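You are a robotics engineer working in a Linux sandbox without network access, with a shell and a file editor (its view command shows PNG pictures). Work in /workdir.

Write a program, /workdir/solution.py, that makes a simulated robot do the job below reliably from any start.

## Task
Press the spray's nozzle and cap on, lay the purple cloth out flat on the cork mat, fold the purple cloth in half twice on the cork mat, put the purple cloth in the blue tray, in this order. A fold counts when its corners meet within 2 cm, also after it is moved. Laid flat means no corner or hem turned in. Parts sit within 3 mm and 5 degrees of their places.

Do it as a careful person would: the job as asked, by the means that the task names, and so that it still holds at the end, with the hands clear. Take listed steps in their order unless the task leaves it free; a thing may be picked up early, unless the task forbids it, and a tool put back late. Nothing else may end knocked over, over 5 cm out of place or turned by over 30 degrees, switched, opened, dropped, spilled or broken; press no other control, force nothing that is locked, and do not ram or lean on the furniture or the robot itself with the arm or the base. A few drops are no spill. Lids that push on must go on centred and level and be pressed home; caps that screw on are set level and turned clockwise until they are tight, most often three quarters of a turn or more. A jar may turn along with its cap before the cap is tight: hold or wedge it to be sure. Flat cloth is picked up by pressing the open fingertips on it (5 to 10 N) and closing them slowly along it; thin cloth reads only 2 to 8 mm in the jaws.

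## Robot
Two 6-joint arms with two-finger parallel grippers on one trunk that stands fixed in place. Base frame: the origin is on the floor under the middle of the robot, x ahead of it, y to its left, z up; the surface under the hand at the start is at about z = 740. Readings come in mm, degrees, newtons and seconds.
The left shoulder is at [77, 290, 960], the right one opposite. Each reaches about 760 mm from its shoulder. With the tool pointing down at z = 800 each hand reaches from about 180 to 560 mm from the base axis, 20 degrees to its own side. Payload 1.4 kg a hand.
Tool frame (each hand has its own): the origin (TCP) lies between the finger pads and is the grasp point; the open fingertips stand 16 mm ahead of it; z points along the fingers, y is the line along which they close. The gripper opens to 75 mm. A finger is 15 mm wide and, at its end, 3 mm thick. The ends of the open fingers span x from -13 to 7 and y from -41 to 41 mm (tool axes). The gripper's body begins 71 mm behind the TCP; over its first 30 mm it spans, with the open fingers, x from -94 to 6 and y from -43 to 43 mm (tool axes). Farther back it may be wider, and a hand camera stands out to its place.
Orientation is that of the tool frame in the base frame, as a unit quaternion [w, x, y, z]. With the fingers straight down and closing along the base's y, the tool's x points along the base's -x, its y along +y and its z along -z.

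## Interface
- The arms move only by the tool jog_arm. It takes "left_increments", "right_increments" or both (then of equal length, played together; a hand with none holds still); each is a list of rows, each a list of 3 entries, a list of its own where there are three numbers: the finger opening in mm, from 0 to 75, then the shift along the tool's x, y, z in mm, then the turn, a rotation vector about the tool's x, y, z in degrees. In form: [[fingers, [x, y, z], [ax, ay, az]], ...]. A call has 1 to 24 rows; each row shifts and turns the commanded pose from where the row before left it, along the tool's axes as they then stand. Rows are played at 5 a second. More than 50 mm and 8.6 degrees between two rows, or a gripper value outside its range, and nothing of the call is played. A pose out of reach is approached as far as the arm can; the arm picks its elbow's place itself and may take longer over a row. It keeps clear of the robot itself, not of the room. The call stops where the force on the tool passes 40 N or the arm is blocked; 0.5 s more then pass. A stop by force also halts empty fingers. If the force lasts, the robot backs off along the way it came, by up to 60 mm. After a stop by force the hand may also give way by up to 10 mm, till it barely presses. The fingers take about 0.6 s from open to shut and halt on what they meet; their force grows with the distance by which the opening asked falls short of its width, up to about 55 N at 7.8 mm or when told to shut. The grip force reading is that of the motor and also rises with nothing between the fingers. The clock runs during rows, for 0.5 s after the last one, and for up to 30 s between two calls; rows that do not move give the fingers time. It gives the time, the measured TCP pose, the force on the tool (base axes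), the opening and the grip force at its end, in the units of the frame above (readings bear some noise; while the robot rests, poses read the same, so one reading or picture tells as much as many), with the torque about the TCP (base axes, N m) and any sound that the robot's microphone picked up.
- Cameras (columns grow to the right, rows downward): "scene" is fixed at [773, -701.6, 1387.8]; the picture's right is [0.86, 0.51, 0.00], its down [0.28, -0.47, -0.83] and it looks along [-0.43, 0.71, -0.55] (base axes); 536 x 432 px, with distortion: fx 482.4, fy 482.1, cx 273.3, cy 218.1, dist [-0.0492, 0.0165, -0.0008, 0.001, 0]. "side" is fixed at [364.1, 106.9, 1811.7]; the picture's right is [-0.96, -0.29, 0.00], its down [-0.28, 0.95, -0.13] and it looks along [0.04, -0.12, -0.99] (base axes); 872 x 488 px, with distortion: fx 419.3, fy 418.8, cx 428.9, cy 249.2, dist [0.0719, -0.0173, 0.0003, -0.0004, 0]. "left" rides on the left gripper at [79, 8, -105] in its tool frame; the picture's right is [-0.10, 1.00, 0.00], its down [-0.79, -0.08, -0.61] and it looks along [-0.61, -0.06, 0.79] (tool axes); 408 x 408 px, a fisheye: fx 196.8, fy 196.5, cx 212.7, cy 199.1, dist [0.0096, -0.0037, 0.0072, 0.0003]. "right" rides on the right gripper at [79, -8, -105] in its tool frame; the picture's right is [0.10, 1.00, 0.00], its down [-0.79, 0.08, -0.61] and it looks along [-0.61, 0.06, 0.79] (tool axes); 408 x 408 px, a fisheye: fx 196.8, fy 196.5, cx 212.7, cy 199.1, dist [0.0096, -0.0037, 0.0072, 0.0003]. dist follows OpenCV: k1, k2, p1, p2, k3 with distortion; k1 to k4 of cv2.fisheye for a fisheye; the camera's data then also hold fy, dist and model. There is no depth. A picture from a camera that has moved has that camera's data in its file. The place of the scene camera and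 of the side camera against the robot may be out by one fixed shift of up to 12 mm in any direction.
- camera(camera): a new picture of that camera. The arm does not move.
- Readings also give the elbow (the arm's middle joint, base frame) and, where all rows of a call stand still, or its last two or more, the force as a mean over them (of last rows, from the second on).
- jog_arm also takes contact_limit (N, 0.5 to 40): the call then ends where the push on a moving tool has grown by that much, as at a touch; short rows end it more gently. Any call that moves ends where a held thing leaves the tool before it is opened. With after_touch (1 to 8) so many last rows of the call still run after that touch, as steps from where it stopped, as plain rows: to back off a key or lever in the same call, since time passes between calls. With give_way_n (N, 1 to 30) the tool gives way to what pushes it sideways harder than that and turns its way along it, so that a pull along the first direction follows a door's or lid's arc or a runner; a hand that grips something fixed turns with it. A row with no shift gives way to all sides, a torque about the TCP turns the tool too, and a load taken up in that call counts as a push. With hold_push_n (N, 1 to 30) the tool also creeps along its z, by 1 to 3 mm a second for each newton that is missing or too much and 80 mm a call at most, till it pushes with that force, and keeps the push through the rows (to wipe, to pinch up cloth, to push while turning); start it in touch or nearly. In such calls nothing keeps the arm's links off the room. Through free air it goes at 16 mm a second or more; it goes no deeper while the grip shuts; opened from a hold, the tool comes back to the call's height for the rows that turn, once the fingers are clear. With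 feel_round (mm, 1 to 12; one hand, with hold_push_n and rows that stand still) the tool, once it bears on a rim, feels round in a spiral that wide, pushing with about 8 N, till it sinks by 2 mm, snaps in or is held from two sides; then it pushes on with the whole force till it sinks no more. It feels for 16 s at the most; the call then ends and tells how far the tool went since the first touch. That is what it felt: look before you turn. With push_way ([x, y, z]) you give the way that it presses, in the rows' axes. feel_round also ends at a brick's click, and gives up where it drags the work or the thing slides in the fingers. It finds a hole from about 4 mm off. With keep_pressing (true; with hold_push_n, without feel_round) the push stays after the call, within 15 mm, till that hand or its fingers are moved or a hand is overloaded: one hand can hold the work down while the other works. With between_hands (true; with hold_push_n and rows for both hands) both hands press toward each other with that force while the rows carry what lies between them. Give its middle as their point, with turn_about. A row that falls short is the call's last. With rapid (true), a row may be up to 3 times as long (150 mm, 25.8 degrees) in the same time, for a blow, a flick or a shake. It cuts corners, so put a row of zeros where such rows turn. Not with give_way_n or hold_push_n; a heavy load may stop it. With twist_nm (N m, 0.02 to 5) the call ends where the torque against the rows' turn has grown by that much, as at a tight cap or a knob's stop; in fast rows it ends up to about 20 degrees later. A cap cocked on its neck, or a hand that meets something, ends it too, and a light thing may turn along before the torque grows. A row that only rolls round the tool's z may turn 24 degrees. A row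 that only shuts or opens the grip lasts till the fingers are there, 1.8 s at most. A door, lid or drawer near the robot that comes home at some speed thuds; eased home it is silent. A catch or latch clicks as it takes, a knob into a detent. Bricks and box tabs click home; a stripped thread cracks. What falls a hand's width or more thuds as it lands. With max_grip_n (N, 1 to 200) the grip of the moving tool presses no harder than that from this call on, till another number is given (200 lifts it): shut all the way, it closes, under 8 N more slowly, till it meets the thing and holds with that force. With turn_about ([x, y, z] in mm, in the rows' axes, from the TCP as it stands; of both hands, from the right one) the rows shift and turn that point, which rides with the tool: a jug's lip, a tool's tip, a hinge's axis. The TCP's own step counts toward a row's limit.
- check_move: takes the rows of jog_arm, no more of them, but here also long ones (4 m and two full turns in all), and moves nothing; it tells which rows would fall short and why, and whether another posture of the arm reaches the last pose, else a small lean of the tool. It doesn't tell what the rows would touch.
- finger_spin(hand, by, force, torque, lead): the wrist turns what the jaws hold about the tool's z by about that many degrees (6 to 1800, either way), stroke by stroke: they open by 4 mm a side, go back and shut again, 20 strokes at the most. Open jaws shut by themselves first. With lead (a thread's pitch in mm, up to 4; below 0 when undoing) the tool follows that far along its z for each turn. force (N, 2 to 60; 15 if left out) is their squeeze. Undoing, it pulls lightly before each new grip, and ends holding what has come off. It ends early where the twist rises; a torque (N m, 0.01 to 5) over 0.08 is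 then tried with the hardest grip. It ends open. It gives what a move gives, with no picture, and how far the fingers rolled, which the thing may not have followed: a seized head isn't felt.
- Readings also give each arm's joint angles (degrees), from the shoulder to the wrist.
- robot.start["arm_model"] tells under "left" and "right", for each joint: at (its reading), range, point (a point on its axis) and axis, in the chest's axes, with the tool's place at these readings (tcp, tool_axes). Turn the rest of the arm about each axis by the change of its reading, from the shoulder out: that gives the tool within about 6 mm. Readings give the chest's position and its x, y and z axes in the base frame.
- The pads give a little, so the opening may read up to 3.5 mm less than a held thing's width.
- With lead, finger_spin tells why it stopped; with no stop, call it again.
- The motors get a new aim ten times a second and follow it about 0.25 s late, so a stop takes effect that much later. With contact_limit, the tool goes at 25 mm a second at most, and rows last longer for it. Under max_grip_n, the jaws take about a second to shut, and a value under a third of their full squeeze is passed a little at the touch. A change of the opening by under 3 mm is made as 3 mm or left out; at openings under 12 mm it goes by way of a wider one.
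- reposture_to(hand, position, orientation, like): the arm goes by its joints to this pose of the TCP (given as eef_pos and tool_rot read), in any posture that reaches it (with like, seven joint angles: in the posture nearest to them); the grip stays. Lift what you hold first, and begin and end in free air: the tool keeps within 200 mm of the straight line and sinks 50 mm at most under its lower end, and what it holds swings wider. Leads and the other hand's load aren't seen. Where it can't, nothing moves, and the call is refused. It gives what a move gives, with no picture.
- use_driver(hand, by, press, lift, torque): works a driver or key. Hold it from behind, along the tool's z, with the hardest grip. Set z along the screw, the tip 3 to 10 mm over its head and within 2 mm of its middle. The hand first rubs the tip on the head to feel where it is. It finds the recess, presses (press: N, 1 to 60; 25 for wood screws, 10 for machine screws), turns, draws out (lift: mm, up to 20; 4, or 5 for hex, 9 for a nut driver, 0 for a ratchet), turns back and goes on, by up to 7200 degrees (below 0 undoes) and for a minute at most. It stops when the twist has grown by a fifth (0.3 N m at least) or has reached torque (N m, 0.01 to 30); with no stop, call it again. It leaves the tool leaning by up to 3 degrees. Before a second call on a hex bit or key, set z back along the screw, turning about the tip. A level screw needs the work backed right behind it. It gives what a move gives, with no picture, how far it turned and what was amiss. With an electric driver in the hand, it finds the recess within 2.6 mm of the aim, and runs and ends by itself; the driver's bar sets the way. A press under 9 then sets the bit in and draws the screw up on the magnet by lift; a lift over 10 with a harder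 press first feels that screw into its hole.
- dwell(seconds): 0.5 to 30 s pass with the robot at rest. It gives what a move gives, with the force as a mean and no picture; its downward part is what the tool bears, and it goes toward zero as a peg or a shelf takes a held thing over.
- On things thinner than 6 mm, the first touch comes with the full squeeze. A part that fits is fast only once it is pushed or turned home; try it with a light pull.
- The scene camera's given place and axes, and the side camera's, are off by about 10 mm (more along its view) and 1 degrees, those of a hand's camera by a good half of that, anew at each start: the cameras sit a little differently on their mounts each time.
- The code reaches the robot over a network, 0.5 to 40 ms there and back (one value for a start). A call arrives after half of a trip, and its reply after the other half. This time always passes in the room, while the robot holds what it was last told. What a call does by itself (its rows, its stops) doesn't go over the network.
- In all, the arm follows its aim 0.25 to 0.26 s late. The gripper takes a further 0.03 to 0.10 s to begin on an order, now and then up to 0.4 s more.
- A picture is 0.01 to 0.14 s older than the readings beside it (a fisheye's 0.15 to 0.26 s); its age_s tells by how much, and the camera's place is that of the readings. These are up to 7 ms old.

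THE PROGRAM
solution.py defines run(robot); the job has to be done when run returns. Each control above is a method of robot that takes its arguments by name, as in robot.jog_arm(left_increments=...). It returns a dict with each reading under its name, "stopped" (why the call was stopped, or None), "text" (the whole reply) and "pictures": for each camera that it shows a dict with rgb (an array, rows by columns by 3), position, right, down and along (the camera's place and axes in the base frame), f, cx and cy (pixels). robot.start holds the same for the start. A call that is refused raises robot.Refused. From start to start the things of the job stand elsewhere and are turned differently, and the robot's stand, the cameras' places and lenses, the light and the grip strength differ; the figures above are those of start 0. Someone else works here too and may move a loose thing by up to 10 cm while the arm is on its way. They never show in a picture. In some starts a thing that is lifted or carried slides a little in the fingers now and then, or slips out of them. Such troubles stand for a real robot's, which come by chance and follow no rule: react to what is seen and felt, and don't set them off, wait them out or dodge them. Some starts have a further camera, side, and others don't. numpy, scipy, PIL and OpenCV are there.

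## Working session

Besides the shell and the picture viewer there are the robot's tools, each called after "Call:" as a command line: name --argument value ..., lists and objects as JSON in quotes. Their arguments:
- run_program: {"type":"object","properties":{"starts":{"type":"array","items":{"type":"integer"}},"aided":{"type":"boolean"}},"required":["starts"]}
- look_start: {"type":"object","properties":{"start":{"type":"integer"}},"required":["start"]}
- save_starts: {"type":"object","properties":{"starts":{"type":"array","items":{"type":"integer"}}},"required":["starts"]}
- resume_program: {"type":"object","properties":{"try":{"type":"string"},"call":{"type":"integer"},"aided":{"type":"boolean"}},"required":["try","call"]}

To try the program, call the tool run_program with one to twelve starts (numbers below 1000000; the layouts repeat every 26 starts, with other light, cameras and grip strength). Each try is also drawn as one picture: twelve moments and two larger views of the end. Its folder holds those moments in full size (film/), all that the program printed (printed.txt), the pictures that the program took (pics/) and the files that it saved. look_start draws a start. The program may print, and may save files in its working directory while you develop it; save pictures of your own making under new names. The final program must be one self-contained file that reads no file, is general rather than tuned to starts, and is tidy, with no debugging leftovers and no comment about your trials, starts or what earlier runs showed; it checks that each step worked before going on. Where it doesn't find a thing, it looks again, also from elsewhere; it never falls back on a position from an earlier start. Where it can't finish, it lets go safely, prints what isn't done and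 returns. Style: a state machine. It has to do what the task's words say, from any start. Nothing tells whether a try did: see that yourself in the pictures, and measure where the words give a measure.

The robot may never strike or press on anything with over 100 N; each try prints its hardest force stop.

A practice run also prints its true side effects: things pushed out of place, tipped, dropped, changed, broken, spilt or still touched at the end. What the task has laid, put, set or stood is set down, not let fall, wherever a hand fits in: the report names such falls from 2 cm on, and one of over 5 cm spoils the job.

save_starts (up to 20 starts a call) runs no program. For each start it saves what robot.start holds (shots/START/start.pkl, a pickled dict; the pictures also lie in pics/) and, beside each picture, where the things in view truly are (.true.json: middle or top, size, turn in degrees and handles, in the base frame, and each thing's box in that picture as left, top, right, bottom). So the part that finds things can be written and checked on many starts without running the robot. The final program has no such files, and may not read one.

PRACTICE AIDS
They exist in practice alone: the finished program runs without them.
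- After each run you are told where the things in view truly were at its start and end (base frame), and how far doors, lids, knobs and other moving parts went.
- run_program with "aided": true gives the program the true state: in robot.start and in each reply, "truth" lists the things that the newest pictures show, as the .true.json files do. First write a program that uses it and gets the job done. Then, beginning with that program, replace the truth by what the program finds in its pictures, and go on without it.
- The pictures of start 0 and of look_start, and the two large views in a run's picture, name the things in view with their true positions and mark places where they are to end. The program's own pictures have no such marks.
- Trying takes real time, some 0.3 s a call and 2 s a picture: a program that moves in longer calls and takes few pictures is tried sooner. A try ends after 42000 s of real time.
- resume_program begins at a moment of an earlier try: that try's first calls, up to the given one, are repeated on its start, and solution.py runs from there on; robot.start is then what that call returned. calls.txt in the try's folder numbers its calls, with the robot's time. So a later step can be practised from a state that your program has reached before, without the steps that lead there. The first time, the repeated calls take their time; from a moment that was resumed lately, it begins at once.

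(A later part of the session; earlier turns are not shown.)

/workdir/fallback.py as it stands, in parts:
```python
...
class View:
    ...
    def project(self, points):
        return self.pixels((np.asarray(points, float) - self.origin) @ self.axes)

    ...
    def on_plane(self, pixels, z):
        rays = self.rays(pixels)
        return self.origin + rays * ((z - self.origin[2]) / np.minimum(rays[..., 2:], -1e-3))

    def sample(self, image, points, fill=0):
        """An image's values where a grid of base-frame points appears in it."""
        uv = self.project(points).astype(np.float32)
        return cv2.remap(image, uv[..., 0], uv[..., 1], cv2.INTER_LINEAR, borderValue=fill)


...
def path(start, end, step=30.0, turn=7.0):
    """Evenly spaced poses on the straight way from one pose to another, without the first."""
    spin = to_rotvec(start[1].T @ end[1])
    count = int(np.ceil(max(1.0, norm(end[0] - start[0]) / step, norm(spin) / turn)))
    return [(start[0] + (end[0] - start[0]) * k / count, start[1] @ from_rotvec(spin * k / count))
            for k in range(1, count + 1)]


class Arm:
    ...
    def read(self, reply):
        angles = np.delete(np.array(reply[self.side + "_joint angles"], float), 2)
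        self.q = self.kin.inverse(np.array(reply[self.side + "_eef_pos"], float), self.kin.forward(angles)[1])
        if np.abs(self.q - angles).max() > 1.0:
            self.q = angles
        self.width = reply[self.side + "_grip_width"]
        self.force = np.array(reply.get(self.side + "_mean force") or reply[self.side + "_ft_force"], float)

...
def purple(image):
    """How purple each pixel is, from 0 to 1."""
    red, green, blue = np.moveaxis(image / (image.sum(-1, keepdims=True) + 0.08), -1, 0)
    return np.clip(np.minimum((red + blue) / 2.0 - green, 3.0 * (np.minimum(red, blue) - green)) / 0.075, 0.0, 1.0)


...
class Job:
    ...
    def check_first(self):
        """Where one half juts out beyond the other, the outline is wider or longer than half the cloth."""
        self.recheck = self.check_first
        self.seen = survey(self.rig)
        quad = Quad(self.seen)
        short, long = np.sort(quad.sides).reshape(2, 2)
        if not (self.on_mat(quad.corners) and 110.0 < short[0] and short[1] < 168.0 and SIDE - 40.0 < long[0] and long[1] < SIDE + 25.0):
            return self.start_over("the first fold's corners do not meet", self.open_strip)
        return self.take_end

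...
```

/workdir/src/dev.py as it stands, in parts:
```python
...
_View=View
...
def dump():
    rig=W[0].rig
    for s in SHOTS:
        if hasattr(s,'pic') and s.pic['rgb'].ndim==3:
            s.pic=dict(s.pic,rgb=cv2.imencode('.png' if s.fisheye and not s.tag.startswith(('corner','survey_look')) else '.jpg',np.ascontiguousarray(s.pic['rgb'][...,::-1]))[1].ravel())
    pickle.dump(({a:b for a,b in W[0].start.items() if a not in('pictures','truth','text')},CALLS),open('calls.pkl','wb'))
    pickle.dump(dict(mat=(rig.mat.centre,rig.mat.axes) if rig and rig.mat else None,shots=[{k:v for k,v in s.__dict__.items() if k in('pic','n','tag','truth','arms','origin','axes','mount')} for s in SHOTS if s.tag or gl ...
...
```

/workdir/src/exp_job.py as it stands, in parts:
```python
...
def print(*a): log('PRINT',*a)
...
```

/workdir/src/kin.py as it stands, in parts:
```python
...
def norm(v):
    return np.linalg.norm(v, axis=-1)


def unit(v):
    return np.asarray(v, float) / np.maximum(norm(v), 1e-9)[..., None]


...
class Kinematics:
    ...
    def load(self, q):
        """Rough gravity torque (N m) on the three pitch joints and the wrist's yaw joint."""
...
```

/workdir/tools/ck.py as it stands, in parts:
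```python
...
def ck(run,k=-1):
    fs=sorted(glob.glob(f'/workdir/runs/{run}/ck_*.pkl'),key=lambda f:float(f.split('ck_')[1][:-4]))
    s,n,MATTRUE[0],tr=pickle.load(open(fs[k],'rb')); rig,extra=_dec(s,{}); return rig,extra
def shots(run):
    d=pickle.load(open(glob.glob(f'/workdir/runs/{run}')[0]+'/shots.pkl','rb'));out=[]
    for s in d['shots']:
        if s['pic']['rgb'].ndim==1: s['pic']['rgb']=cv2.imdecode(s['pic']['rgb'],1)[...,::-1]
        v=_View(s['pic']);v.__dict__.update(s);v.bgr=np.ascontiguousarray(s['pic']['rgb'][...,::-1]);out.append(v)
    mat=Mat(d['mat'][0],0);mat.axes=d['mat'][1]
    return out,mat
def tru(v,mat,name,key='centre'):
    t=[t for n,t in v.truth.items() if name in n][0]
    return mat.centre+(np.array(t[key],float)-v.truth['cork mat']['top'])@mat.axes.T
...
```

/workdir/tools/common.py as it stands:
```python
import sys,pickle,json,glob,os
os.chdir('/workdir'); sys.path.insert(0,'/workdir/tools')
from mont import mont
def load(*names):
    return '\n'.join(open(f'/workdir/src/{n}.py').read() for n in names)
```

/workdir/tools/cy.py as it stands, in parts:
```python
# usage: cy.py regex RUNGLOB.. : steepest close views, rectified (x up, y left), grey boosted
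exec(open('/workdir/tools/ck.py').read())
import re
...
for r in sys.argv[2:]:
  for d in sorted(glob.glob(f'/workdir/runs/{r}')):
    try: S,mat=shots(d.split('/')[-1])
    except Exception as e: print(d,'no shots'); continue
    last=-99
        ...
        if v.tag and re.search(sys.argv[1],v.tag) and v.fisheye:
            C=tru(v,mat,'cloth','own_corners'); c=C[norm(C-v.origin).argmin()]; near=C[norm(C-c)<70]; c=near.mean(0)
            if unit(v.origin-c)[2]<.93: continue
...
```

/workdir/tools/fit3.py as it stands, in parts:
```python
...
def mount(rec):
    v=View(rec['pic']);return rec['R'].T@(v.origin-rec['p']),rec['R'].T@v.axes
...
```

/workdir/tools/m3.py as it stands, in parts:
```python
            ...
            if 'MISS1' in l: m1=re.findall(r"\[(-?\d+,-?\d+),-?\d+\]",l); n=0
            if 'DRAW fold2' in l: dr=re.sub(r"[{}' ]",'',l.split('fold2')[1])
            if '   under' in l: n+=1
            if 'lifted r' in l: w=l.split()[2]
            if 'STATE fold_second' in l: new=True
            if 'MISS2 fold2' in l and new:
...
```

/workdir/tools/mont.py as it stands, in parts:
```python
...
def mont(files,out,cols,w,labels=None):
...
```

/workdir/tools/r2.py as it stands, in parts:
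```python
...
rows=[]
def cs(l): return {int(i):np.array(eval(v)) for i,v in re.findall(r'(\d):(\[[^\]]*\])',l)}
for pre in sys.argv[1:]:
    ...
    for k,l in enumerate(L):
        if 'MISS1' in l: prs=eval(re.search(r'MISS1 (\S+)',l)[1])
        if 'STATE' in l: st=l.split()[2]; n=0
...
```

```bash
cd /workdir && cat > tools/m4.py <<'E'
# usage: m4.py RUN.. : fold 2, corners against the goal (inward along the strip, inward from the hem, up)
import re,glob,sys,os,numpy as np
def cs(l): return {int(i):np.array(eval(v),float) for i,v in re.findall(r'(\d):(\[[^\]]*\])',l)}
s=lambda v:','.join(f'{int(round(x)):3d}' for x in v)
for pre in sys.argv[1:]:
  rows=[]
  for f in sorted(glob.glob(f'/workdir/runs/{pre}_*/dev.txt')):
    st=''; got={}; dr=''
    for l in open(f):
        if 'MISS1' in l: (D,A),(C,B)=eval(re.search(r'MISS1 (\S+)',l)[1])
        if 'STATE' in l: st=l.split()[2]
        if 'DRAW fold2' in l: dr=re.sub(r"[{}' \n]|\.0",'',l.split('fold2')[1])
        if st=='take_end' and ' lifted r' in l: got={'lift':cs(l)}
        if st=='fold_second':
            if ' down r' in l: got['down']=cs(l)
            if ' laid r' in l:
                got['laid']=cs(l)
                if all(len(got.get(k,{}))==4 for k in('down','laid')) and D in got['lift']:
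                    r=np.array([got['lift'][D],got['lift'][A],got['down'][D],got['down'][A]]+[got['laid'][i] for i in (D,A,B,C)]); rows.append(r)
                    if os.environ.get('V'): print(f.split('/')[3].split('start')[1].rjust(2),'lift',s(r[0][1:]),'/',s(r[1][1:]),'down',s(r[2]),'/',s(r[3]),'laid',s(r[4]),'/',s(r[5]),'B',s(r[6][:2]),'C',s(r[7][:2]),dr)
  R=np.array(rows)
  print(pre,len(R),*[f'{n} {s(np.median(R[:,k],0))} sd {s(R[:,k].std(0))} |' for k,n in enumerate('Dlift Alift Ddown Adown D A B C'.split())])
E
V=1 python3 tools/m4.py 119 118; python3 tools/m4.py 117 116 114
```

```text
11 lift -12, 11 /  -6, 19 down  26, -5, 21 /  20, -2, 26 laid  21,-12,  6 /   9, -8,  5 B  -4, -1 C   5, -2 r2:low,out2:8,depth2:20
11 lift -14, -2 /   0, 23 down  41, -1, 28 /  20,  7, 47 laid  25,-27,  9 /  -1,-13,  1 B  12, -2 C  20,  9 r2:high,out2:8,depth2:20
12 lift -19, -8 /  -6, 17 down  48,-13, 24 /  26,  1, 44 laid  24,-18, 28 /  -3, -4, 17 B  15,  0 C   5,  4 r2:high,out2:8,depth2:20
14 lift -13,  2 /   9, 11 down  37,  0, 22 /  23, 20, 24 laid  22, -6, 17 /  -3, 13,  7 B  31,-25 C   9,  6 r2:low,out2:8,depth2:20
15 lift  -9, -4 /  -9, 14 down  41,  4, 25 /  28,  0, 41 laid  26, -4, 20 /   5,  5, 10 B  19,  4 C   3,  2 r2:high,out2:8,depth2:24
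16 lift -16, 12 / -20, 18 down  35, -7, 44 /  34,-14, 47 laid  23,-22, 16 /  11,-17, 18 B  10,  1 C   7, -1 r2:high,out2:8,depth2:20
16 lift   8,  8 / -14, 14 down  32, 21, 42 /  31, -2, 42 laid  20, 24, 25 /   6,  0,  9 B   5,  1 C   6,  0 r2:high,out2:1,depth2:20
19 lift -15, 12 / -21, 17 down  27,  2, 21 /  25, -5, 22 laid  18,  2, 20 /   6,  1, 13 B   7,  6 C   8, -1 r2:low,out2:1,depth2:20
20 lift  -4, 10 / -19, 10 down  29,  5, 36 /  37, -7, 39 laid  22,-27, 13 /   3,-22, 16 B  26,-20 C  10,  0 r2:high,out2:8,depth2:20
20 lift -18, 10 / -21, 13 down  35,  0, 37 /  32, -2, 35 laid  26,-10, 20 /  21,-11, 18 B   9, -2 C   8, -3 r2:high,out2:1,depth2:20
20 lift   0, -1 / -11,  9 down  33, 11, 15 /  37, -2, 27 laid   4,  7, 17 / -12,  6, 11 B   7, -7 C   7, -1 r2:low,out2:8,depth2:24
25 lift -14, 12 / -12, 12 down  25, -1, 25 /  25,  1, 23 laid  20, -4, 10 /  14, -2,  1 B   2,  4 C   0, 16 r2:low,out2:1,depth2:20
25 lift  -9, 16 / -11,  7 down  21, -3, 27 /  27, -1, 19 laid  -3, -6,  1 / -12,  4,  4 B  24,-14 C   2,  2 r2:low,out2:8,depth2:20
 4 lift -15, 13 / -11, 15 down  33, -7, 42 /  32, -3, 44 laid  15, -8, 18 /   3, -2, 17 B   7,  3 C   6, -3 r2:high,out2:8,depth2:20
 4 lift  -7, 15 /  -1, 25 down  29,  7, 28 /  28, 10, 40 laid   8,  0, 12 / -14, 10,  1 B  23,-15 C   8, -2 r2:low,out2:1,depth2:24
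 4 lift   2, -1 / -12, 15 down  34, 11, 32 /  31, -7, 44 laid  28,  0, 18 /   6,-10, 16 B  10,  8 C   8,  0 r2:high,out2:8,depth2:20
 7 lift  -9,  6 /  -6, 12 down  27, -1, 19 /  23,  0, 25 laid  11, -2, 14 /   6, -7, 12 B  28, -9 C   7,  4 r2:low,out2:8,depth2:24
 7 lift  -9, 15 /   2, 27 down  24, -1, 27 /  16, -2, 38 laid  15,-12,  6 / -18,  1, 23 B  18, -3 C  -1,  4 r2:low,out2:8,depth2:24
 7 lift   0, -2 / -18,  2 down  31, 19, 14 /  31,  1, 13 laid   7, 17, 22 /   0,  8, 17 B   9,  1 C  13, -5 r2:low,out2:1,depth2:24
 9 lift -11,  0 /  -5, 18 down  39,  3, 39 /  24,  4, 43 laid  19,-24,  3 /  -4, -6,  4 B   5,  9 C   5,  1 r2:high,out2:8,depth2:20
 9 lift   2,  0 /  -7, 20 down  32, 12, 15 /  21, -2, 27 laid  18,  4, 22 /   6,-10, 12 B   8,  0 C   9, -2 r2:low,out2:8,depth2:20
119 21 Dlift  -3, -9,  8 sd   5,  7,  7 | Alift  -2,-11, 15 sd   3,  8,  6 | Ddown  32,  0, 27 sd   6,  8,  9 | Adown  27, -2, 38 sd   6,  7, 10 | D  20, -6, 17 sd   8, 13,  7 | A   3, -2, 12 sd   9,  9,  6 | B  10,  0,  3 sd   9,  9,  4 | C   7,  0,  1 sd   4,  5,  3 |
 1 lift  -5,  0 /  -7, 12 down  23, 14, 12 /  20, 10, 22 laid  13,  8, 20 /   4, 14,  8 B   2,  3 C  -5,  3 early2:24
13 lift  -2, -3 /  -6, 17 down  28, 17, 11 /  21,  8, 27 laid  21, 13, 19 /  -2, 11, 26 B  15,-10 C   6,  7 early2:24
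13 lift   0, -1 / -10, 13 down  25, 19, 13 /  19,  4, 24 laid  11, 23, 19 / -19,  8, 10 B -25, 11 C -10, 25 early2:24
13 lift  -8,  8 / -18, 11 down  23,  7, 21 /  22, -3, 20 laid  11,  2,  8 /   4, -1,  6 B   1,  1 C   8, -1 early2:0
18 lift  -1, -2 / -24, -1 down  18, 16, 13 /  14, 17,  3 laid  19, 10, 20 /  18, 11,  5 B  14,  0 C  17, -4 early2:24
21 lift   0,  7 / -16,  1 down  21, 16, 20 /  18, -1,  6 laid  13,  4, 13 /  14, -3,  9 B -12,  9 C -13,  6 early2:24
21 lift   0, 15 /  -5, 19 down  17, 16, 26 /  15, 10, 27 laid  12,  5, 14 /   1,  8,  8 B  -3,  7 C  14, -2 early2:0
23 lift  -2, 12 /  -9,  2 down  13, 14, 23 /  20, 11, 14 laid   7, 14,  8 /  11,  7, 14 B  -1,  7 C   6, -3 early2:24
24 lift  -2, -5 / -10,  7 down  65,-13,  4 /   3,  5,  8 laid  66,-13,  4 /   2,  6,  4 B   5, -1 C  12, -1 early2:24
24 lift -10, 10 / -16,  5 down  17,  8, 21 /   4,  9, 13 laid   5, 13, 22 /  -4, 16,  7 B  15,-10 C   5,  1 early2:24
 3 lift -14,  9 / -22, 12 down  14,  6, 18 /   7,  6,  6 laid  -3, 13, 13 /   3,  0,  1 B   9, -3 C  13,  6 early2:24
 3 lift -13, -4 /  -3,  0 down  30,  8, 14 /  22, 16, 15 laid  23,  0, 11 /   3,  9, 15 B  26,-29 C   5,  9 early2:24
 5 lift  -1, -1 /   7,  6 down  24, 17, 12 /  22, 23, 21 laid  14,  9, 15 /   2, 24, 11 B -12,  8 C   0,  3 early2:0
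 6 lift -13, -4 / -13, 13 down  30,  5, 27 /  20,  0, 23 laid  30,  2, 17 /  14, -3,  7 B   2, -1 C   1,  2 early2:0
118 14 Dlift  -2, -2,  0 sd   3,  5,  7 | Alift   0,-10,  9 sd   3,  8,  6 | Ddown  23, 14, 16 sd  12,  8,  6 | Adown  20,  8, 18 sd   7,  7,  8 | D  13,  8, 14 sd  16,  8,  5 | A   3,  8,  8 sd   9,  7,  6 | B   2,  0,  4 sd  13, 10,  3 | C   6,  2,  1 sd   9,  7,  2 |
117 9 Dlift  -3, -6,  4 sd   3,  7,  6 | Alift  -1,-15, 10 sd   3,  8, 15 | Ddown  22, 10, 17 sd   7,  7,  5 | Adown  17, -1, 19 sd  11, 16,  6 | D   9,  8, 14 sd  12,  6,  5 | A   1, -5,  6 sd  21, 19,  6 | B   4, -1,  5 sd   8,  3,  4 | C   8,  4,  1 sd   5, 11,  0 |
116 7 Dlift  -3,-10, -1 sd   4,  7, 11 | Alift  -3,-27, 13 sd  12, 10, 13 | Ddown   9, 15, 13 sd  10,  8,  7 | Adown   1,  2, 19 sd  10,  6,  9 | D   4, 10, 13 sd  18,  8,  4 | A -17,  4,  4 sd  19, 12,  4 | B  14, -6,  4 sd   8,  7,  6 | C   4,  5,  1 sd   4,  4,  0 |
114 9 Dlift  -3, -6,  0 sd   6,  7,  8 | Alift  -2,-17, 14 sd   2,  8, 10 | Ddown  16, 13, 15 sd   7,  7,  8 | Adown  11, -1, 22 sd   5,  7,  7 | D  -1,  2, 16 sd   8,  7,  5 | A -16, -4,  7 sd  11, 10,  5 | B  20, -4,  2 sd   9,  8,  5 | C   4,  0,  1 sd   3,  5,  1 |
```

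```bash
cd /workdir && sed -n '/\[645\]/,/\[9[0-9][0-9]\]/p' runs/119_start7/dev.txt | cut -c1-110 | grep -v -E 'QUAD|TRUE|DRAW|GOAL' | head -75; cat src/arm.py | sed -n 1,191p
```

```text
# ---------------------------------------------------------------- arms

class Failed(Exception):
    """A step did not work; the message says what was seen or felt."""


class GiveUp(Exception):
    """The job cannot be finished; the message says why."""


def path(start, end, step=30.0, turn=7.0):
    """Evenly spaced poses on the straight way from one pose to another, without the first."""
    spin = to_rotvec(start[1].T @ end[1])
    count = int(np.ceil(max(1.0, norm(end[0] - start[0]) / step, norm(spin) / turn)))
    return [(start[0] + (end[0] - start[0]) * k / count, start[1] @ from_rotvec(spin * k / count))
            for k in range(1, count + 1)]


class Arm:
    """One arm. Its point and axes are the true pose of the tool, as far as the model knows it."""

    LINK_GIVE = vec(0.04, 0.04, 0.05, 0.5, 0.7, 0.7)
    MOTOR_GIVE = vec(0.15, 0.125, 0.125, 1.8, 2.2, 2.5)

    def __init__(self, rig, side, start):
        self.rig, self.side = rig, side
        self.kin = Kinematics(start["arm_model"][side], start["chest position"])
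        self.read(start)
        camera = View(start["pictures"][side])
        point, axes = self.aim = self.kin.forward(self.q)
        self.model = TrueArm(self.kin, (axes.T @ (camera.origin - point), axes.T @ camera.axes))
        self.grip = min(self.width, OPEN)
        self.held, self.unloaded = None, []

    def read(self, reply):
        angles = np.delete(np.array(reply[self.side + "_joint angles"], float), 2)
        self.q = self.kin.inverse(np.array(reply[self.side + "_eef_pos"], float), self.kin.forward(angles)[1])
        if np.abs(self.q - angles).max() > 1.0:
            self.q = angles
        self.width = reply[self.side + "_grip_width"]
        self.force = np.array(reply.get(self.side + "_mean force") or reply[self.side + "_ft_force"], float)

    @property
    def pose(self):
        return self.model.tool(self.q)

    @property
    def point(self):
        return self.pose[0]

    @property
    def axes(self):
        return self.pose[1]

    @property
    def aimed(self):
        """The true pose that the motors are told to hold."""
        return self.model.tool(self.kin.inverse(*self.aim))

    def resync(self, lost, exact=False):
        """Keep the notion of the commanded pose near the measured one: stops and limits change it."""
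        point, axes = self.kin.forward(self.q)
        miss, turn = point - self.aim[0], to_rotvec(self.aim[1].T @ axes)
        share = 1.0 if lost else 0.0 if exact else 1.0 if norm(miss) > 20.0 or norm(turn) > 6.0 else 0.15
        self.aim = self.aim[0] + share * miss, self.aim[1] @ from_rotvec(share * turn)

    def margin(self, point, axes):
        return self.kin.margin(self.model.joints(point, axes))

    def rows(self, poses, grips):
        """Rows that take the commanded pose through true poses, and the commanded pose after each."""
        rows, aims = [], [self.aim]
        for pose, grip in zip(poses, grips):
            point, axes = aims[-1]
            goal = aims[-1] if pose is None else self.kin.forward(self.model.joints(*pose))
            shift, turn = axes.T @ (goal[0] - point), to_rotvec(axes.T @ goal[1])
            shift, turn = shift / max(1.0, norm(shift) / 49.0), turn / max(1.0, norm(turn) / 8.5)
            rows.append([float(np.clip(grip, 0.0, OPEN)), shift.tolist(), turn.tolist()])
            aims.append((point + axes @ shift, axes @ from_rotvec(turn)))
        return rows, aims[1:]

    def play(self, poses, grips=None, **options):
        return self.rig.play({self: poses}, None if grips is None else {self: grips}, **options)

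    def move(self, point, axes=None, step=30.0, grip=None, **options):
        start = self.aimed
        poses = path(start, (np.asarray(point, float), start[1] if axes is None else axes), step)
        return self.play(poses, None if grip is None else [grip] * len(poses), **options)

    def shift(self, by, **options):
        return self.move(self.aimed[0] + by, **options)

    def sink(self, goal, axes, most=3.0, step=2.5, onward=False):
        """Go straight down to a point in short steps, or till the push passes most (N), gives way or something snaps.

        Under a push the soft joints would swing the tool aside, so the command leads against that.
        It starts in free air unless it goes onward from a touch. Returns the push, the height and whether it snapped."""
        self.unloaded = self.unloaded if onward else []
        point, push, peak, snapped = self.point, 3.0 * onward, 0.0, False
        for _ in range(70):
            give = vec(0.0, 0.0, -np.clip(point[2] - goal[2], 0.5, step), 0.0, 0.0, 0.0)
            if push:
                give = self.kin.deflection(self.q, self.LINK_GIVE + self.MOTOR_GIVE)
                give *= -min(3.0, 4.0 / give[2])
            lean = to_rotvec(axes @ self.axes.T) - self.kin.deflection(self.q, self.LINK_GIVE)[3:] * push
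            lean *= 0.25 * (norm(lean) > 1.5)
            aside = at_height(goal - point, 0.0) * (0.8 if push else 0.45)
            aimed = self.aimed
            stopped = self.play([(aimed[0] + give[:3] + aside, from_rotvec(give[3:] + lean) @ aimed[1]), None, None], exact=True, pushing=True)
            recent = self.unloaded[-8:] or [self.force[2]]
            push = self.force[2] - np.median(recent)
            if push < np.clip(np.ptp(recent) + 1.5, 3.0, 6.0):
                self.unloaded.append(self.force[2])
                push = 0.0
            point = self.point + self.kin.deflection(self.q, self.LINK_GIVE)[:3] * push
            peak, snapped = max(peak, push), "snap" in str(self.rig.reply.get("heard"))
            log('      sink', round(push, 1), point - goal, self.force, snapped)
            if snapped or stopped or push > most or peak > max(push + 6.0, 9.0) or point[2] < goal[2] + 0.4:
                break
            if push and norm((point - goal)[:2]) > 7.0:
                break
        return push, point[2], snapped

    def fingers(self, opening, rows=1, **options):
        openings = np.linspace(min(self.width, OPEN), opening, rows + 1)[1:]
        return self.play([None] * rows, openings, **options)

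    def glimpse(self):
        """The hand camera's view, placed by the arm's model alone: best for seeing things against the hand."""
        self.play([None] * 2)
        view = View(self.rig.picture(self.side))
        view.origin, view.axes = self.model.camera(self.q)
        return view

    def look(self):
        """The hand camera's view, placed by the mat. A view from a new posture also refines the model."""
        view = self.glimpse()
        if all(np.abs(pose[0] - self.q).max() > 5.0 for pose in self.model.poses):
            self.model.learn(view, self.q, self.width, self.rig.mat)
        view.origin, view.axes = self.model.camera(self.q)
        self.rig.mat.locate(view, (0.25, 1.5))
        return view


class Rig:
    """The robot: both arms and the fixed cameras."""

    def __init__(self, robot):
        self.robot = robot
        self.left, self.right = self.arms = [Arm(self, side, robot.start) for side in ("left", "right")]
        self.fixed = {name: None for name in ("scene", "side") if name in robot.start["pictures"]}
        self.mat = self.tray = None
        self.posts = {}

    def picture(self, name):
        return self.robot.camera(camera=name)["pictures"][name]

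    def look(self, name):
        """A fixed camera's view, placed by the mat the first time that it shows the mat well."""
        view = View(self.picture(name))
        if self.fixed[name] is not None:
            view.origin, view.axes = self.fixed[name]
        elif self.mat.locate(view, (1.0, 15.0)) is not None:
            self.fixed[name] = view.origin, view.axes
        view.placed = self.fixed[name] is not None
        return view

    def play(self, poses, grips=None, exact=False, pushing=False, **options):
        """Play poses (None: stay) and openings for one arm or both. Returns why it stopped, if that was a slip or came of pushing."""
        grips = grips or {}
        count = max(len(p) for p in poses.values())
        plans = {}
        for arm, way in poses.items():
            openings = list(grips.get(arm, [arm.grip]))
            plans[arm] = arm.rows(list(way) + [None] * (count - len(way)), openings + openings[-1:] * count)
        for first in range(0, count, 24):
            rows = {arm.side + "_increments": plan[0][first:first + 24] for arm, plan in plans.items()}
            self.reply = self.robot.jog_arm(**rows, **options)
            for arm in self.arms:
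                arm.read(self.reply)
            for arm, (played, aims) in plans.items():
                last = min(first + 24, count) - 1
                arm.grip, arm.aim = played[last][0], aims[last]
                arm.resync(bool(self.reply["stopped"]) or "hold_push_n" in options, exact)
            stopped = self.reply["stopped"]
            if stopped and not pushing and "left the tool" not in stopped:
                raise Failed(stopped)
            if stopped:
                return stopped
        return None
```

```bash
cd /workdir && awk -F'[][]' '$2>=515 && $2<=800' runs/119_start7/dev.txt | cut -c1-120 | grep -v -E 'QUAD|TRUE|DRAW|GOAL|corner|PILE|closeup' | head -60; cat src/plan.py | sed -n 1,184p | cut -c1-170
```

```text
[518] PRINT miss2: laying it out again
[518] STATE open_square 804.8
[522]    hover left (-52, 25) 0.0
[525]    pinch [('l', [1.6, -4.6, 3.5], 4.1, np.float64(7.51))]
[530] STATE look_at_cloth 840.2
[535] STATE spread_cloth 844.9
[535]    chooseR 28 [(2, 17), (3, 16)]
[539]    hover left (-3, 12) 0.0
[541]    hover right (-55, 12) 0.0
[545]    rake [('l', 21.0, (-3, 12), '[3,0,1]', 2.1, 2), ('r', 21.0, (-55, 12), '[-1,1,2]', 3.7, 5)]
[547]     taken l w2.1 (-3, 12, -2) 1:[25,66,-8] 2:[-1,-10,2] r w3.7 (-56, 12, 2) 0:[5,-35,7] 3:[-1,-21,4]
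[555]    tension 4.0 268 285
[558]    laid 1.0 -5.38 237.18 282.23 [((1, 12), (4, 12, -13), (0, 15)), ((-51, 12), (-52, 11, 4), (-52, 15))] 27
[561] STATE look_at_cloth 892.2
[566] STATE spread_cloth 896.9
[566]    chooseR 50 [(1, 19), (3, 13)]
[567] TEXT right hand out of reach, approached as far as the arm can: row 14 (row 14: joint 4 at its end (1 is at the sh
[570]    hover left (-49, 18) 0.0
[572]    hover right (123, 10) 0.02
[576]    rake [('l', 21.0, (-49, 18), '[-1,-1,1]', 2.1, 4), ('r', 21.0, (123, 10), '[0,1,4]', 5.5, 3)]
[578]     taken l w2.1 (-49, 18, 1) 1:[-2,-8,4] r w2.8 (123, 10, -2) 0:[-6,-41,15] 3:[24,-35,-19]
[590]    tension 3.8 248 265
[593]    laid -1.0 41.95 193.32 262.31 [((-91, 18), (-92, 20, 1), (-90, 20)), ((81, 10), (81, 12, -2), (82, 10))] 11
[596] STATE look_at_cloth 950.8
[601] STATE spread_cloth 955.0
[601]    chooseR 30 [(2, 16), (3, 19)]
[605]    hover left (-48, 30) 0.0
[607]    hover right (-64, 12) 0.0
[611]    rake [('l', 21.0, (-48, 30), '[-3,3,1]', 2.1, 5), ('r', 21.0, (-64, 12), '[-10,0,3]', 1.6, 21)]
[613]     taken l w2.1 (-47, 31, -1) 2:[-1,-6,9] r w1.6 (-64, 13, 0) 0:[-1,-19,1] 3:[15,-13,-13]
[621]    tension 0.9 334 331
[624]    laid 1.0 -63.93 275.27 328.29 [((16, 31), (16, 30, 0), (14, 30)), ((0, 13), (-1, 13, 0), (0, 15))] 8
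[627] STATE look_at_cloth 1002.6
[632] STATE spread_cloth 1007.1
[632]    choose 36 [(2, 41), (1, 49)]
[636]    hover left (-90, 30) 0.01
[638]    hover right (7, 15) 0.0
[642]    pinch [('l', [-4.4, -5.6, 0.3], 3.9, np.float64(6.9)), ('r', [5.0, 7.7, -0.0], 2.1, np.float64(7.8))]
[650]    tension 4.0 199 218
[653]    laid -1.0 -40.91 178.17 215.21 [((-50, 30), (-49, 31, -1), (-52, 30)), ((48, 14), (48, 17, 1), (45, 15))] 14
[657] STATE look_at_cloth 1060.0
[662] STATE spread_cloth 1063.7
[662]    chooseR 45 [(3, 16), (0, 16)]
[666]    hover left (-4, 35) 0.0
[668]    hover right (2, 15) 0.0
[672]    rake [('l', 21.0, (-4, 35), '[2,4,1]', 2.1, 2), ('r', 21.0, (2, 15), '[2,-2,3]', 1.8, 1)]
[674]     taken l w2.1 (-3, 36, -2) 3:[-1,-10,11] r w1.8 (2, 16, 2) 0:[0,-17,-8]
[692]    tension 3.2 292 306
[695]    laid 1.0 -0.32 194.06 302.7 [((-2, 36), (-1, 35, -4), (-7, 35)), ((2, 16), (1, 15, 4), (0, 15))] 18
[698] STATE look_at_cloth 1122.7
[703] STATE fold_first 1127.1
[707]    hover left (-89, 12) 0.0
[709]    hover right (90, 12) 0.0
[713]    rake [('l', 21.0, (-89, 12), '[-2,2,1]', 0.0, 4), ('r', 21.0, (90, 12), '[1,0,1]', 2.3, 3)]
[715]     taken l w0.0 (-88, 12, 1) 2:[-1,-2,-1] r w2.3 (89, 13, -1) 1:[-2,-6,14]
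[720]    hover left (-89, 12) 0.0
[724]    rake [('l', 25.0, (-89, 12), '[3,-1,1]', 1.6, 2)]
[726]     taken l w1.6 (-89, 13, 2) 2:[-1,-3,0] r w2.3 (89, 13, -1) 1:[-1,-6,15]
[728]     pulled l w1.6 (-89, 13, 0) 2:[0,-3,0] r w2.3 (89, 13, 0) 1:[0,-6,15]
[729]     far l w1.6 (-89, 13, 0) 3:[-15,38,9] r w2.3 (89, 13, 0) 0:[6,-26,1]


# ---------------------------------------------------------------- choosing postures

PAD = vec(2.0, 0.0, 16.0)
HAND_BALLS = np.array([[-14, 20, -25, 14], [-40, 22, -55, 20], [-76, 34, -90, 22], [-20, 34, -90, 22],
                       [-26, 72, -118, 18], [-66, 58, -118, 18]], float)
HAND_BALLS = np.vstack([HAND_BALLS, HAND_BALLS * [1, -1, 1, 1],
                        [[-44, 0, -150, 48], [-52, 0, -200, 64], [40, 0, -135, 14], [80, 0, -104, 22], [84, 0, -150, 15]]])
BALL_RADII = np.concatenate([HAND_BALLS[:, 3], [40.0, 36.0, 36.0, 36.0, 50.0, 62.0]])
ARM_RADII = BALL_RADII + np.concatenate([np.zeros(len(HAND_BALLS)), [34.0, 22.0, 8.0, 0.0, 0.0, 0.0]])
FINGER_BALLS = np.array([[-2, 0, 14], [-2, 30, 6], [-2, -30, 6], [-10, 30, -25], [-10, -30, -25]], float)
CHEST_X, CHEST_TOP = 165.0, 960.0
# Room round the mat that is not the job's (low and high corner): wall, parts board, repair stand, leaflet.
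KEEP_OUT = np.array([[[-900, 510, 0], [900, 900, 2000]], [[-85, -500, 0], [135, -328, 757]],
                     [[-85, -900, 0], [135, -500, 782]], [[162, -900, 0], [360, -353, 1005]]], float)
YAWS, TILTS = (grid.ravel() for grid in np.meshgrid(np.arange(-180.0, 180.0, 7.5), np.arange(-20.0, 76.0, 5.0)))
POSTURES = tool_axes(YAWS, TILTS)
EASINGS = np.array([from_rotvec([x, y, 0.0]) @ rot(2, z) for x in range(-70, 71, 10) for y in range(-70, 71, 10)
                    for z in (-90, -65, -45, -30, -15, 0, 15, 30, 45, 65, 90) if np.hypot(x, y) < 75.0])


def angle_between(a, b):
    return np.degrees(np.arccos(np.clip(((a * b).sum((-1, -2)) - 1.0) / 2.0, -1.0, 1.0)))


def halfway(a, b):
    """The postures midway between others."""
    left, _, right = np.linalg.svd(a + b)
    return left @ right


def lowest_tip(axes):
    """How far the fingertips reach below the TCP."""
    return -axes[..., 2, 2] * 16.0 + np.maximum(-axes[..., 2, 0] * 7.0, axes[..., 2, 0] * 13.0)


def tip_pose(tip, axes, pad=PAD):
    """The pose that puts a spot of the pads over a point and the fingertips' lowest corner at its height."""
    point = tip - axes @ pad
    point[..., 2] = tip[..., 2] + lowest_tip(axes)
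    return point, axes


def tip_of(pose):
    return at_height(pose[0] + pose[1] @ PAD, pose[0][2] - lowest_tip(pose[1]))


def balls(arm, point, axes):
    """Centres of balls that cover the hand and the forearm."""
    _, elbow, wrist, hand = arm.kin.chain(arm.kin.inverse(point, axes))[:4]
    links = [elbow + (wrist - elbow) * share for share in (0.0, 0.25, 0.5, 0.75, 1.0)] + [(wrist + hand) / 2]
    return np.concatenate([point[..., None, :] + HAND_BALLS[:, :3] @ np.swapaxes(axes, -1, -2), np.stack(links, -2)], -2)


def gap(first, second):
    """The least distance between two sets of balls."""
    squares = (first ** 2).sum(-1)[..., None] + (second ** 2).sum(-1)[..., None, :] - 2.0 * first @ np.swapaxes(second, -1, -2)
    return (np.sqrt(np.abs(squares)) - ARM_RADII[:, None] - ARM_RADII).min((-1, -2))


def from_posts(points, posts):
    """The distance of points from the nearest of some upright posts."""
    room = np.full(points.shape[:-1], np.inf)
    for place, radius, top in posts.values():
        beside = np.maximum(norm(points[..., :2] - place[:2]) - radius, 0.0)
        room = np.minimum(room, np.hypot(beside, np.maximum(points[..., 2] - top, 0.0)))
    return room


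def finger_room(posts, point, axes):
    """The least distance of the open fingers, and of what they may hold, from posts."""
    return from_posts(point[..., None, :] + FINGER_BALLS @ np.swapaxes(axes, -1, -2), posts).min(-1) - 18.0


def headroom(centres, rig, posts=None):
    """The least distance of balls from the bench, the chest, the room kept out of, the tray's rim and upright posts."""
    x, y, z = np.moveaxis(centres, -1, 0)
    chest = np.hypot(np.maximum(x - CHEST_X, 0.0), np.maximum(z - CHEST_TOP, 0.0))
    room = np.minimum(z - TABLE_Z, chest)
    local = np.concatenate([rig.mat.local(centres), z[..., None]], -1)
    for low, high in KEEP_OUT:
        room = np.minimum(room, norm(np.maximum(np.maximum(low - local, local - high), 0.0)))
    if rig.tray is not None:
        room = np.minimum(room, np.hypot(np.maximum(rig.tray.beside(centres) - 3.0, 0.0), np.maximum(z - Tray.RIM, 0.0)))
    return (np.minimum(room, from_posts(centres, rig.posts if posts is None else posts)) - BALL_RADII).min(-1)


def strain(arm, point, axes, lifts=(0.0,), spare=3.0, posts=None):
    """A cost for what poses lack of reach and room, also when lifted; 1000 or more if they cannot be taken."""
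    cost = 0.0
    for lift in lifts:
        margin = arm.margin(point + UP * lift, axes)
        room = headroom(balls(arm, point + UP * lift, axes), arm.rig, posts)
        cost = cost + 1000.0 * (margin < spare) + 4.0 * np.maximum(8.0 - margin, 0.0)
        cost = cost + 1000.0 * (room < 2.0) + 2.0 * np.maximum(12.0 - room, 0.0)
    return cost


def best_postures(tips, options, costs, lifts=(0.0,)):
    """The cheapest of each arm's options for its fingertips' spot that keep the arms apart, and the cost of them all."""
    arms = list(tips)
    costs = [costs[arm] + strain(arm, *tip_pose(tips[arm], options[arm]), lifts) for arm in arms]
    order = [np.argsort(cost)[:150] for cost in costs]
    if len(arms) == 1:
        return {arms[0]: options[arms[0]][order[0][0]]}, costs[0].min()
    apart = np.inf
    for lift in {0.0, 1.7 * lifts[-1]}:
        first, second = (balls(arm, *tip_pose(tips[arm] + UP * lift, options[arm][best])) for arm, best in zip(arms, order))
        apart = np.minimum(apart, gap(first[:, None], second[None]))
    total = costs[0][order[0]][:, None] + costs[1][order[1]] + 1000.0 * (apart < 30.0) + 4.0 * np.maximum(60.0 - apart, 0.0)
    picks = np.unravel_index(total.argmin(), total.shape)
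    return {arm: options[arm][best[pick]] for arm, best, pick in zip(arms, order, picks)}, total.min()


def home(arm):
    """A pose at the arm's own side, clear of the work."""
    return vec(300.0, arm.rig.mat.centre[1] + 395.0 if arm is arm.rig.left else -290.0, 1030.0), tool_axes(0.0, 5.0)


def lifted(arm, angles):
    """The joint angles with the hand raised straight up, over the bottle's height if it reaches that far."""
    point, axes = arm.model.tool(angles)
    heights = [z for z in np.arange(935.0, point[2], -15.0) if arm.margin(at_height(point, z), axes) > 0.0]
    return arm.model.joints(at_height(point, heights[0]), axes) if heights else angles


def joint_ways(ends, step=35.0):
    """Poses for each arm between two sets of joint angles, in equal numbers of rows, kept from dipping to the bench."""
    for count in range(1, 200):
        ways = {arm: arm.model.tool(a + (b - a) * np.linspace(0, 1, count + 1)[:, None]) for arm, (a, b) in ends.items()}
        if all(norm(np.diff(points, axis=0)).max() < step and angle_between(axes[1:], axes[:-1]).max() < 7.5
               for points, axes in ways.values()):
            break
    for points, _ in ways.values():
        points[:, 2] = np.maximum(points[:, 2], min(points[0, 2], points[-1, 2], MAT_Z + 110.0))
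    return ways


def glide(rig, goals, grips=None):
    """Move hands through free air by their joints, by the shortest route that keeps them clear."""
    now = {arm: arm.kin.inverse(*arm.aim) for arm in rig.arms}
    end = {arm: arm.model.joints(*goals[arm]) if arm in goals else now[arm] for arm in rig.arms}
    rest = {arm: arm.model.joints(*home(arm)) for arm in rig.arms}
    stops = {arm: [(now[arm], now[arm]), (end[arm], end[arm]), (now[arm], end[arm]), (rest[arm], rest[arm]), (rest[arm], end[arm]),
                   (now[arm], rest[arm]), (lifted(arm, now[arm]), lifted(arm, end[arm]))][:7 if arm in goals else 1] for arm in rig.arms}
    routes = [[now, end]] + [[now, *({rig.left: a, rig.right: b} for a, b in zip(left, right)), end]
                             for left in stops[rig.left] for right in stops[rig.right]]
    best = None
    for route in sorted(routes, key=lambda r: sum(max(np.abs(a[arm] - b[arm]).max() for arm in a) for a, b in zip(r, r[1:]))):
        legs = [joint_ways({arm: (a[arm], b[arm]) for arm in a}) for a, b in zip(route, route[1:])
                if any(a[arm] is not b[arm] for arm in a)]
        if not legs:
            return None
        ways = {arm: [np.concatenate([leg[arm][k][leg is not legs[0]:] for leg in legs]) for k in (0, 1)] for arm in rig.arms}
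        covers = [balls(arm, *ways[arm]) for arm in rig.arms]
        rooms = [gap(*covers) - 35.0] + [finger_room(rig.posts, *ways[arm]) for arm in goals]
        rooms += [headroom(cover, rig) for arm, cover in zip(rig.arms, covers) if arm in goals]
        lack = max(min(15.0, room[0], room[-1]) - 1.0 - room.min() for room in rooms)
        if best is None or lack < best[0]:
            best = lack, ways
        if lack <= 0.0:
            break
    if best[0] > 15.0:
        raise Failed("there is no clear way for the arms")
    return rig.play({arm: list(zip(*best[1][arm]))[1:] for arm in goals}, grips)


def plan_carry(starts, ways, wishes, step=22.0):
    """Poses that lead fingertips along ways together, each hand as near as it can be to the axes wished for, and their cost."""
    last, poses, worst = starts, {arm: [] for arm in ways}, 0.0
    for k in range(len(next(iter(ways.values())))):
        tips = {arm: way[k] for arm, way in ways.items()}
        options = {arm: EASINGS @ wishes[arm][k] for arm in ways}
        costs = {arm: angle_between(EASINGS, np.eye(3)) + angle_between(options[arm], last[arm][1]) ** 2 / 60.0 for arm in ways}
        postures, cost = best_postures(tips, options, costs)
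        goals, worst = {arm: tip_pose(tips[arm], postures[arm]) for arm in ways}, max(worst, cost)
        count = max(len(path(last[arm], goals[arm], step)) for arm in ways)
        for arm in ways:
            start, spin = tip_of(last[arm]), to_rotvec(last[arm][1].T @ postures[arm])
            poses[arm] += [tip_pose(start + (tips[arm] - start) * share, last[arm][1] @ from_rotvec(spin * share))
                           for share in np.arange(1, count + 1) / count]
        last = goals
    return poses, worst
```

```bash
cd /workdir && cat > tools/cz.py <<'E'
# usage: cz.py RUNGLOB.. : collect close views into /workdir/view/close.pkl (list of dicts: name, tag, views, corners D A B C, quad)
exec(open('/workdir/tools/ck.py').read())
import re
out=pickle.load(open('/workdir/view/close.pkl','rb')) if os.path.exists('/workdir/view/close.pkl') else []
have={o['name'] for o in out}
for r in sys.argv[1:]:
  for d in sorted(glob.glob(f'/workdir/runs/{r}')):
    try: S,mat=shots(d.split('/')[-1])
    except Exception as e: print(d,'no shots'); continue
    prs=[(int(re.match(r'\[(\d+)',l)[1]),eval(re.search(r'MISS1 (\S+)',l)[1])) for l in open(d+'/dev.txt') if 'MISS1' in l]
    cur=None; sur=[]
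    def slim(v): return dict(pic={**v.pic,'rgb':cv2.imencode('.png',v.bgr)[1]},origin=v.origin,axes=v.axes,tag=v.tag)
    for v in S:
        t=v.tag or ''
        if t.startswith('survey_'):
            if cur: sur=[]
            cur=None; sur=sur[-1:]+[v]
        if t.startswith('close_') and v.fisheye:
            if cur is None:
                (D,A),(C,B)=[p for n,p in prs if n<=v.n][-1]
                cur=dict(name=d.split('/')[-1].replace('_start','/')+f':{v.n}',tag=t[6:],views=[],survey=[slim(s) for s in sur],C=tru(v,mat,'cloth','own_corners')[[D,A,B,C]],quad=v.mount[0])
                if cur['name'] not in have: out.append(cur)
            cur['views'].append(slim(v))
pickle.dump(out,open('/workdir/view/close.pkl','wb')); print(len(out),{t:sum(o['tag']==t for o in out) for t in {o['tag'] for o in out}})
E
tools/py tools/cz.py '119_*'; cat > tools/cl.py <<'E'
exec(open('/workdir/tools/ck.py').read())
import re
def mkview(s):
    v=_View({**s['pic'],'rgb':cv2.imdecode(s['pic']['rgb'],1)[...,::-1]}); v.origin,v.axes=s['origin'],s['axes']; return v
def cases(tag,rx=''):
    out=[]; last=('',0)
    for o in pickle.load(open('/workdir/view/close.pkl','rb')):
        if o['tag']==tag and re.search(rx,o['name']):
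            o['m3']=norm(o['C'][:,None]-o['C']).max(); o['m2']=norm((o['C'][:,None]-o['C'])[...,:2]).max(); out.append(o)
    return out
E
cat > /tmp/z.py <<'E'
exec(open('/workdir/tools/cl.py').read())
ims=[];lab=[]
K=sorted(cases('fold2'),key=lambda o:o['m2'])
for o in K[:16]:
    c=o['C'].mean(0)
    for s in o['views'][:2]:
        v=mkview(s); x,y=np.meshgrid(np.arange(30,-50,-.36),np.arange(50,-30,-.36),indexing='ij')
        P=np.dstack([x+c[0],y+c[1],0*x+748]); im=v.sample(v.image,P)[...,::-1]*190; pur=v.sample(purple(v.image),P)>.5
        g=im.sum(-1); m=np.median(g[pur]); im[pur]=np.clip(128+(g[pur]/m-1)*260,0,255)[:,None]; im=np.uint8(np.clip(im,0,255)).copy()
        for p,col in zip(v.on_plane(v.project(o['C']),748),[(0,255,0),(0,255,255),(255,128,0),(0,0,255)]): cv2.circle(im,(int((c[1]+50-p[1])/.36),int((c[0]+30-p[0])/.36)),2,col,-1)
        ims.append(im); lab.append(f"{o['name'][4:]} {o['m2']:.0f}/{o['m3']:.0f} e{np.degrees(np.arcsin(unit(v.origin-c)[2])):.0f}")
mont(ims,'view/a.png',8,222,lab)
E
tools/py /tmp/z.py; grep -n "imencode\|jpg" src/dev.py | cut -c1-200
```

```text
/workdir/runs/119_start20 no shots
89 {'fold2': 32, 'fold1': 57}
37:            s.pic=dict(s.pic,rgb=cv2.imencode('.png' if s.fisheye and not s.tag.startswith(('corner','survey_look')) else '.jpg',np.ascontiguousarray(s.pic['rgb'][...,::-1]))[1].ravel())
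```

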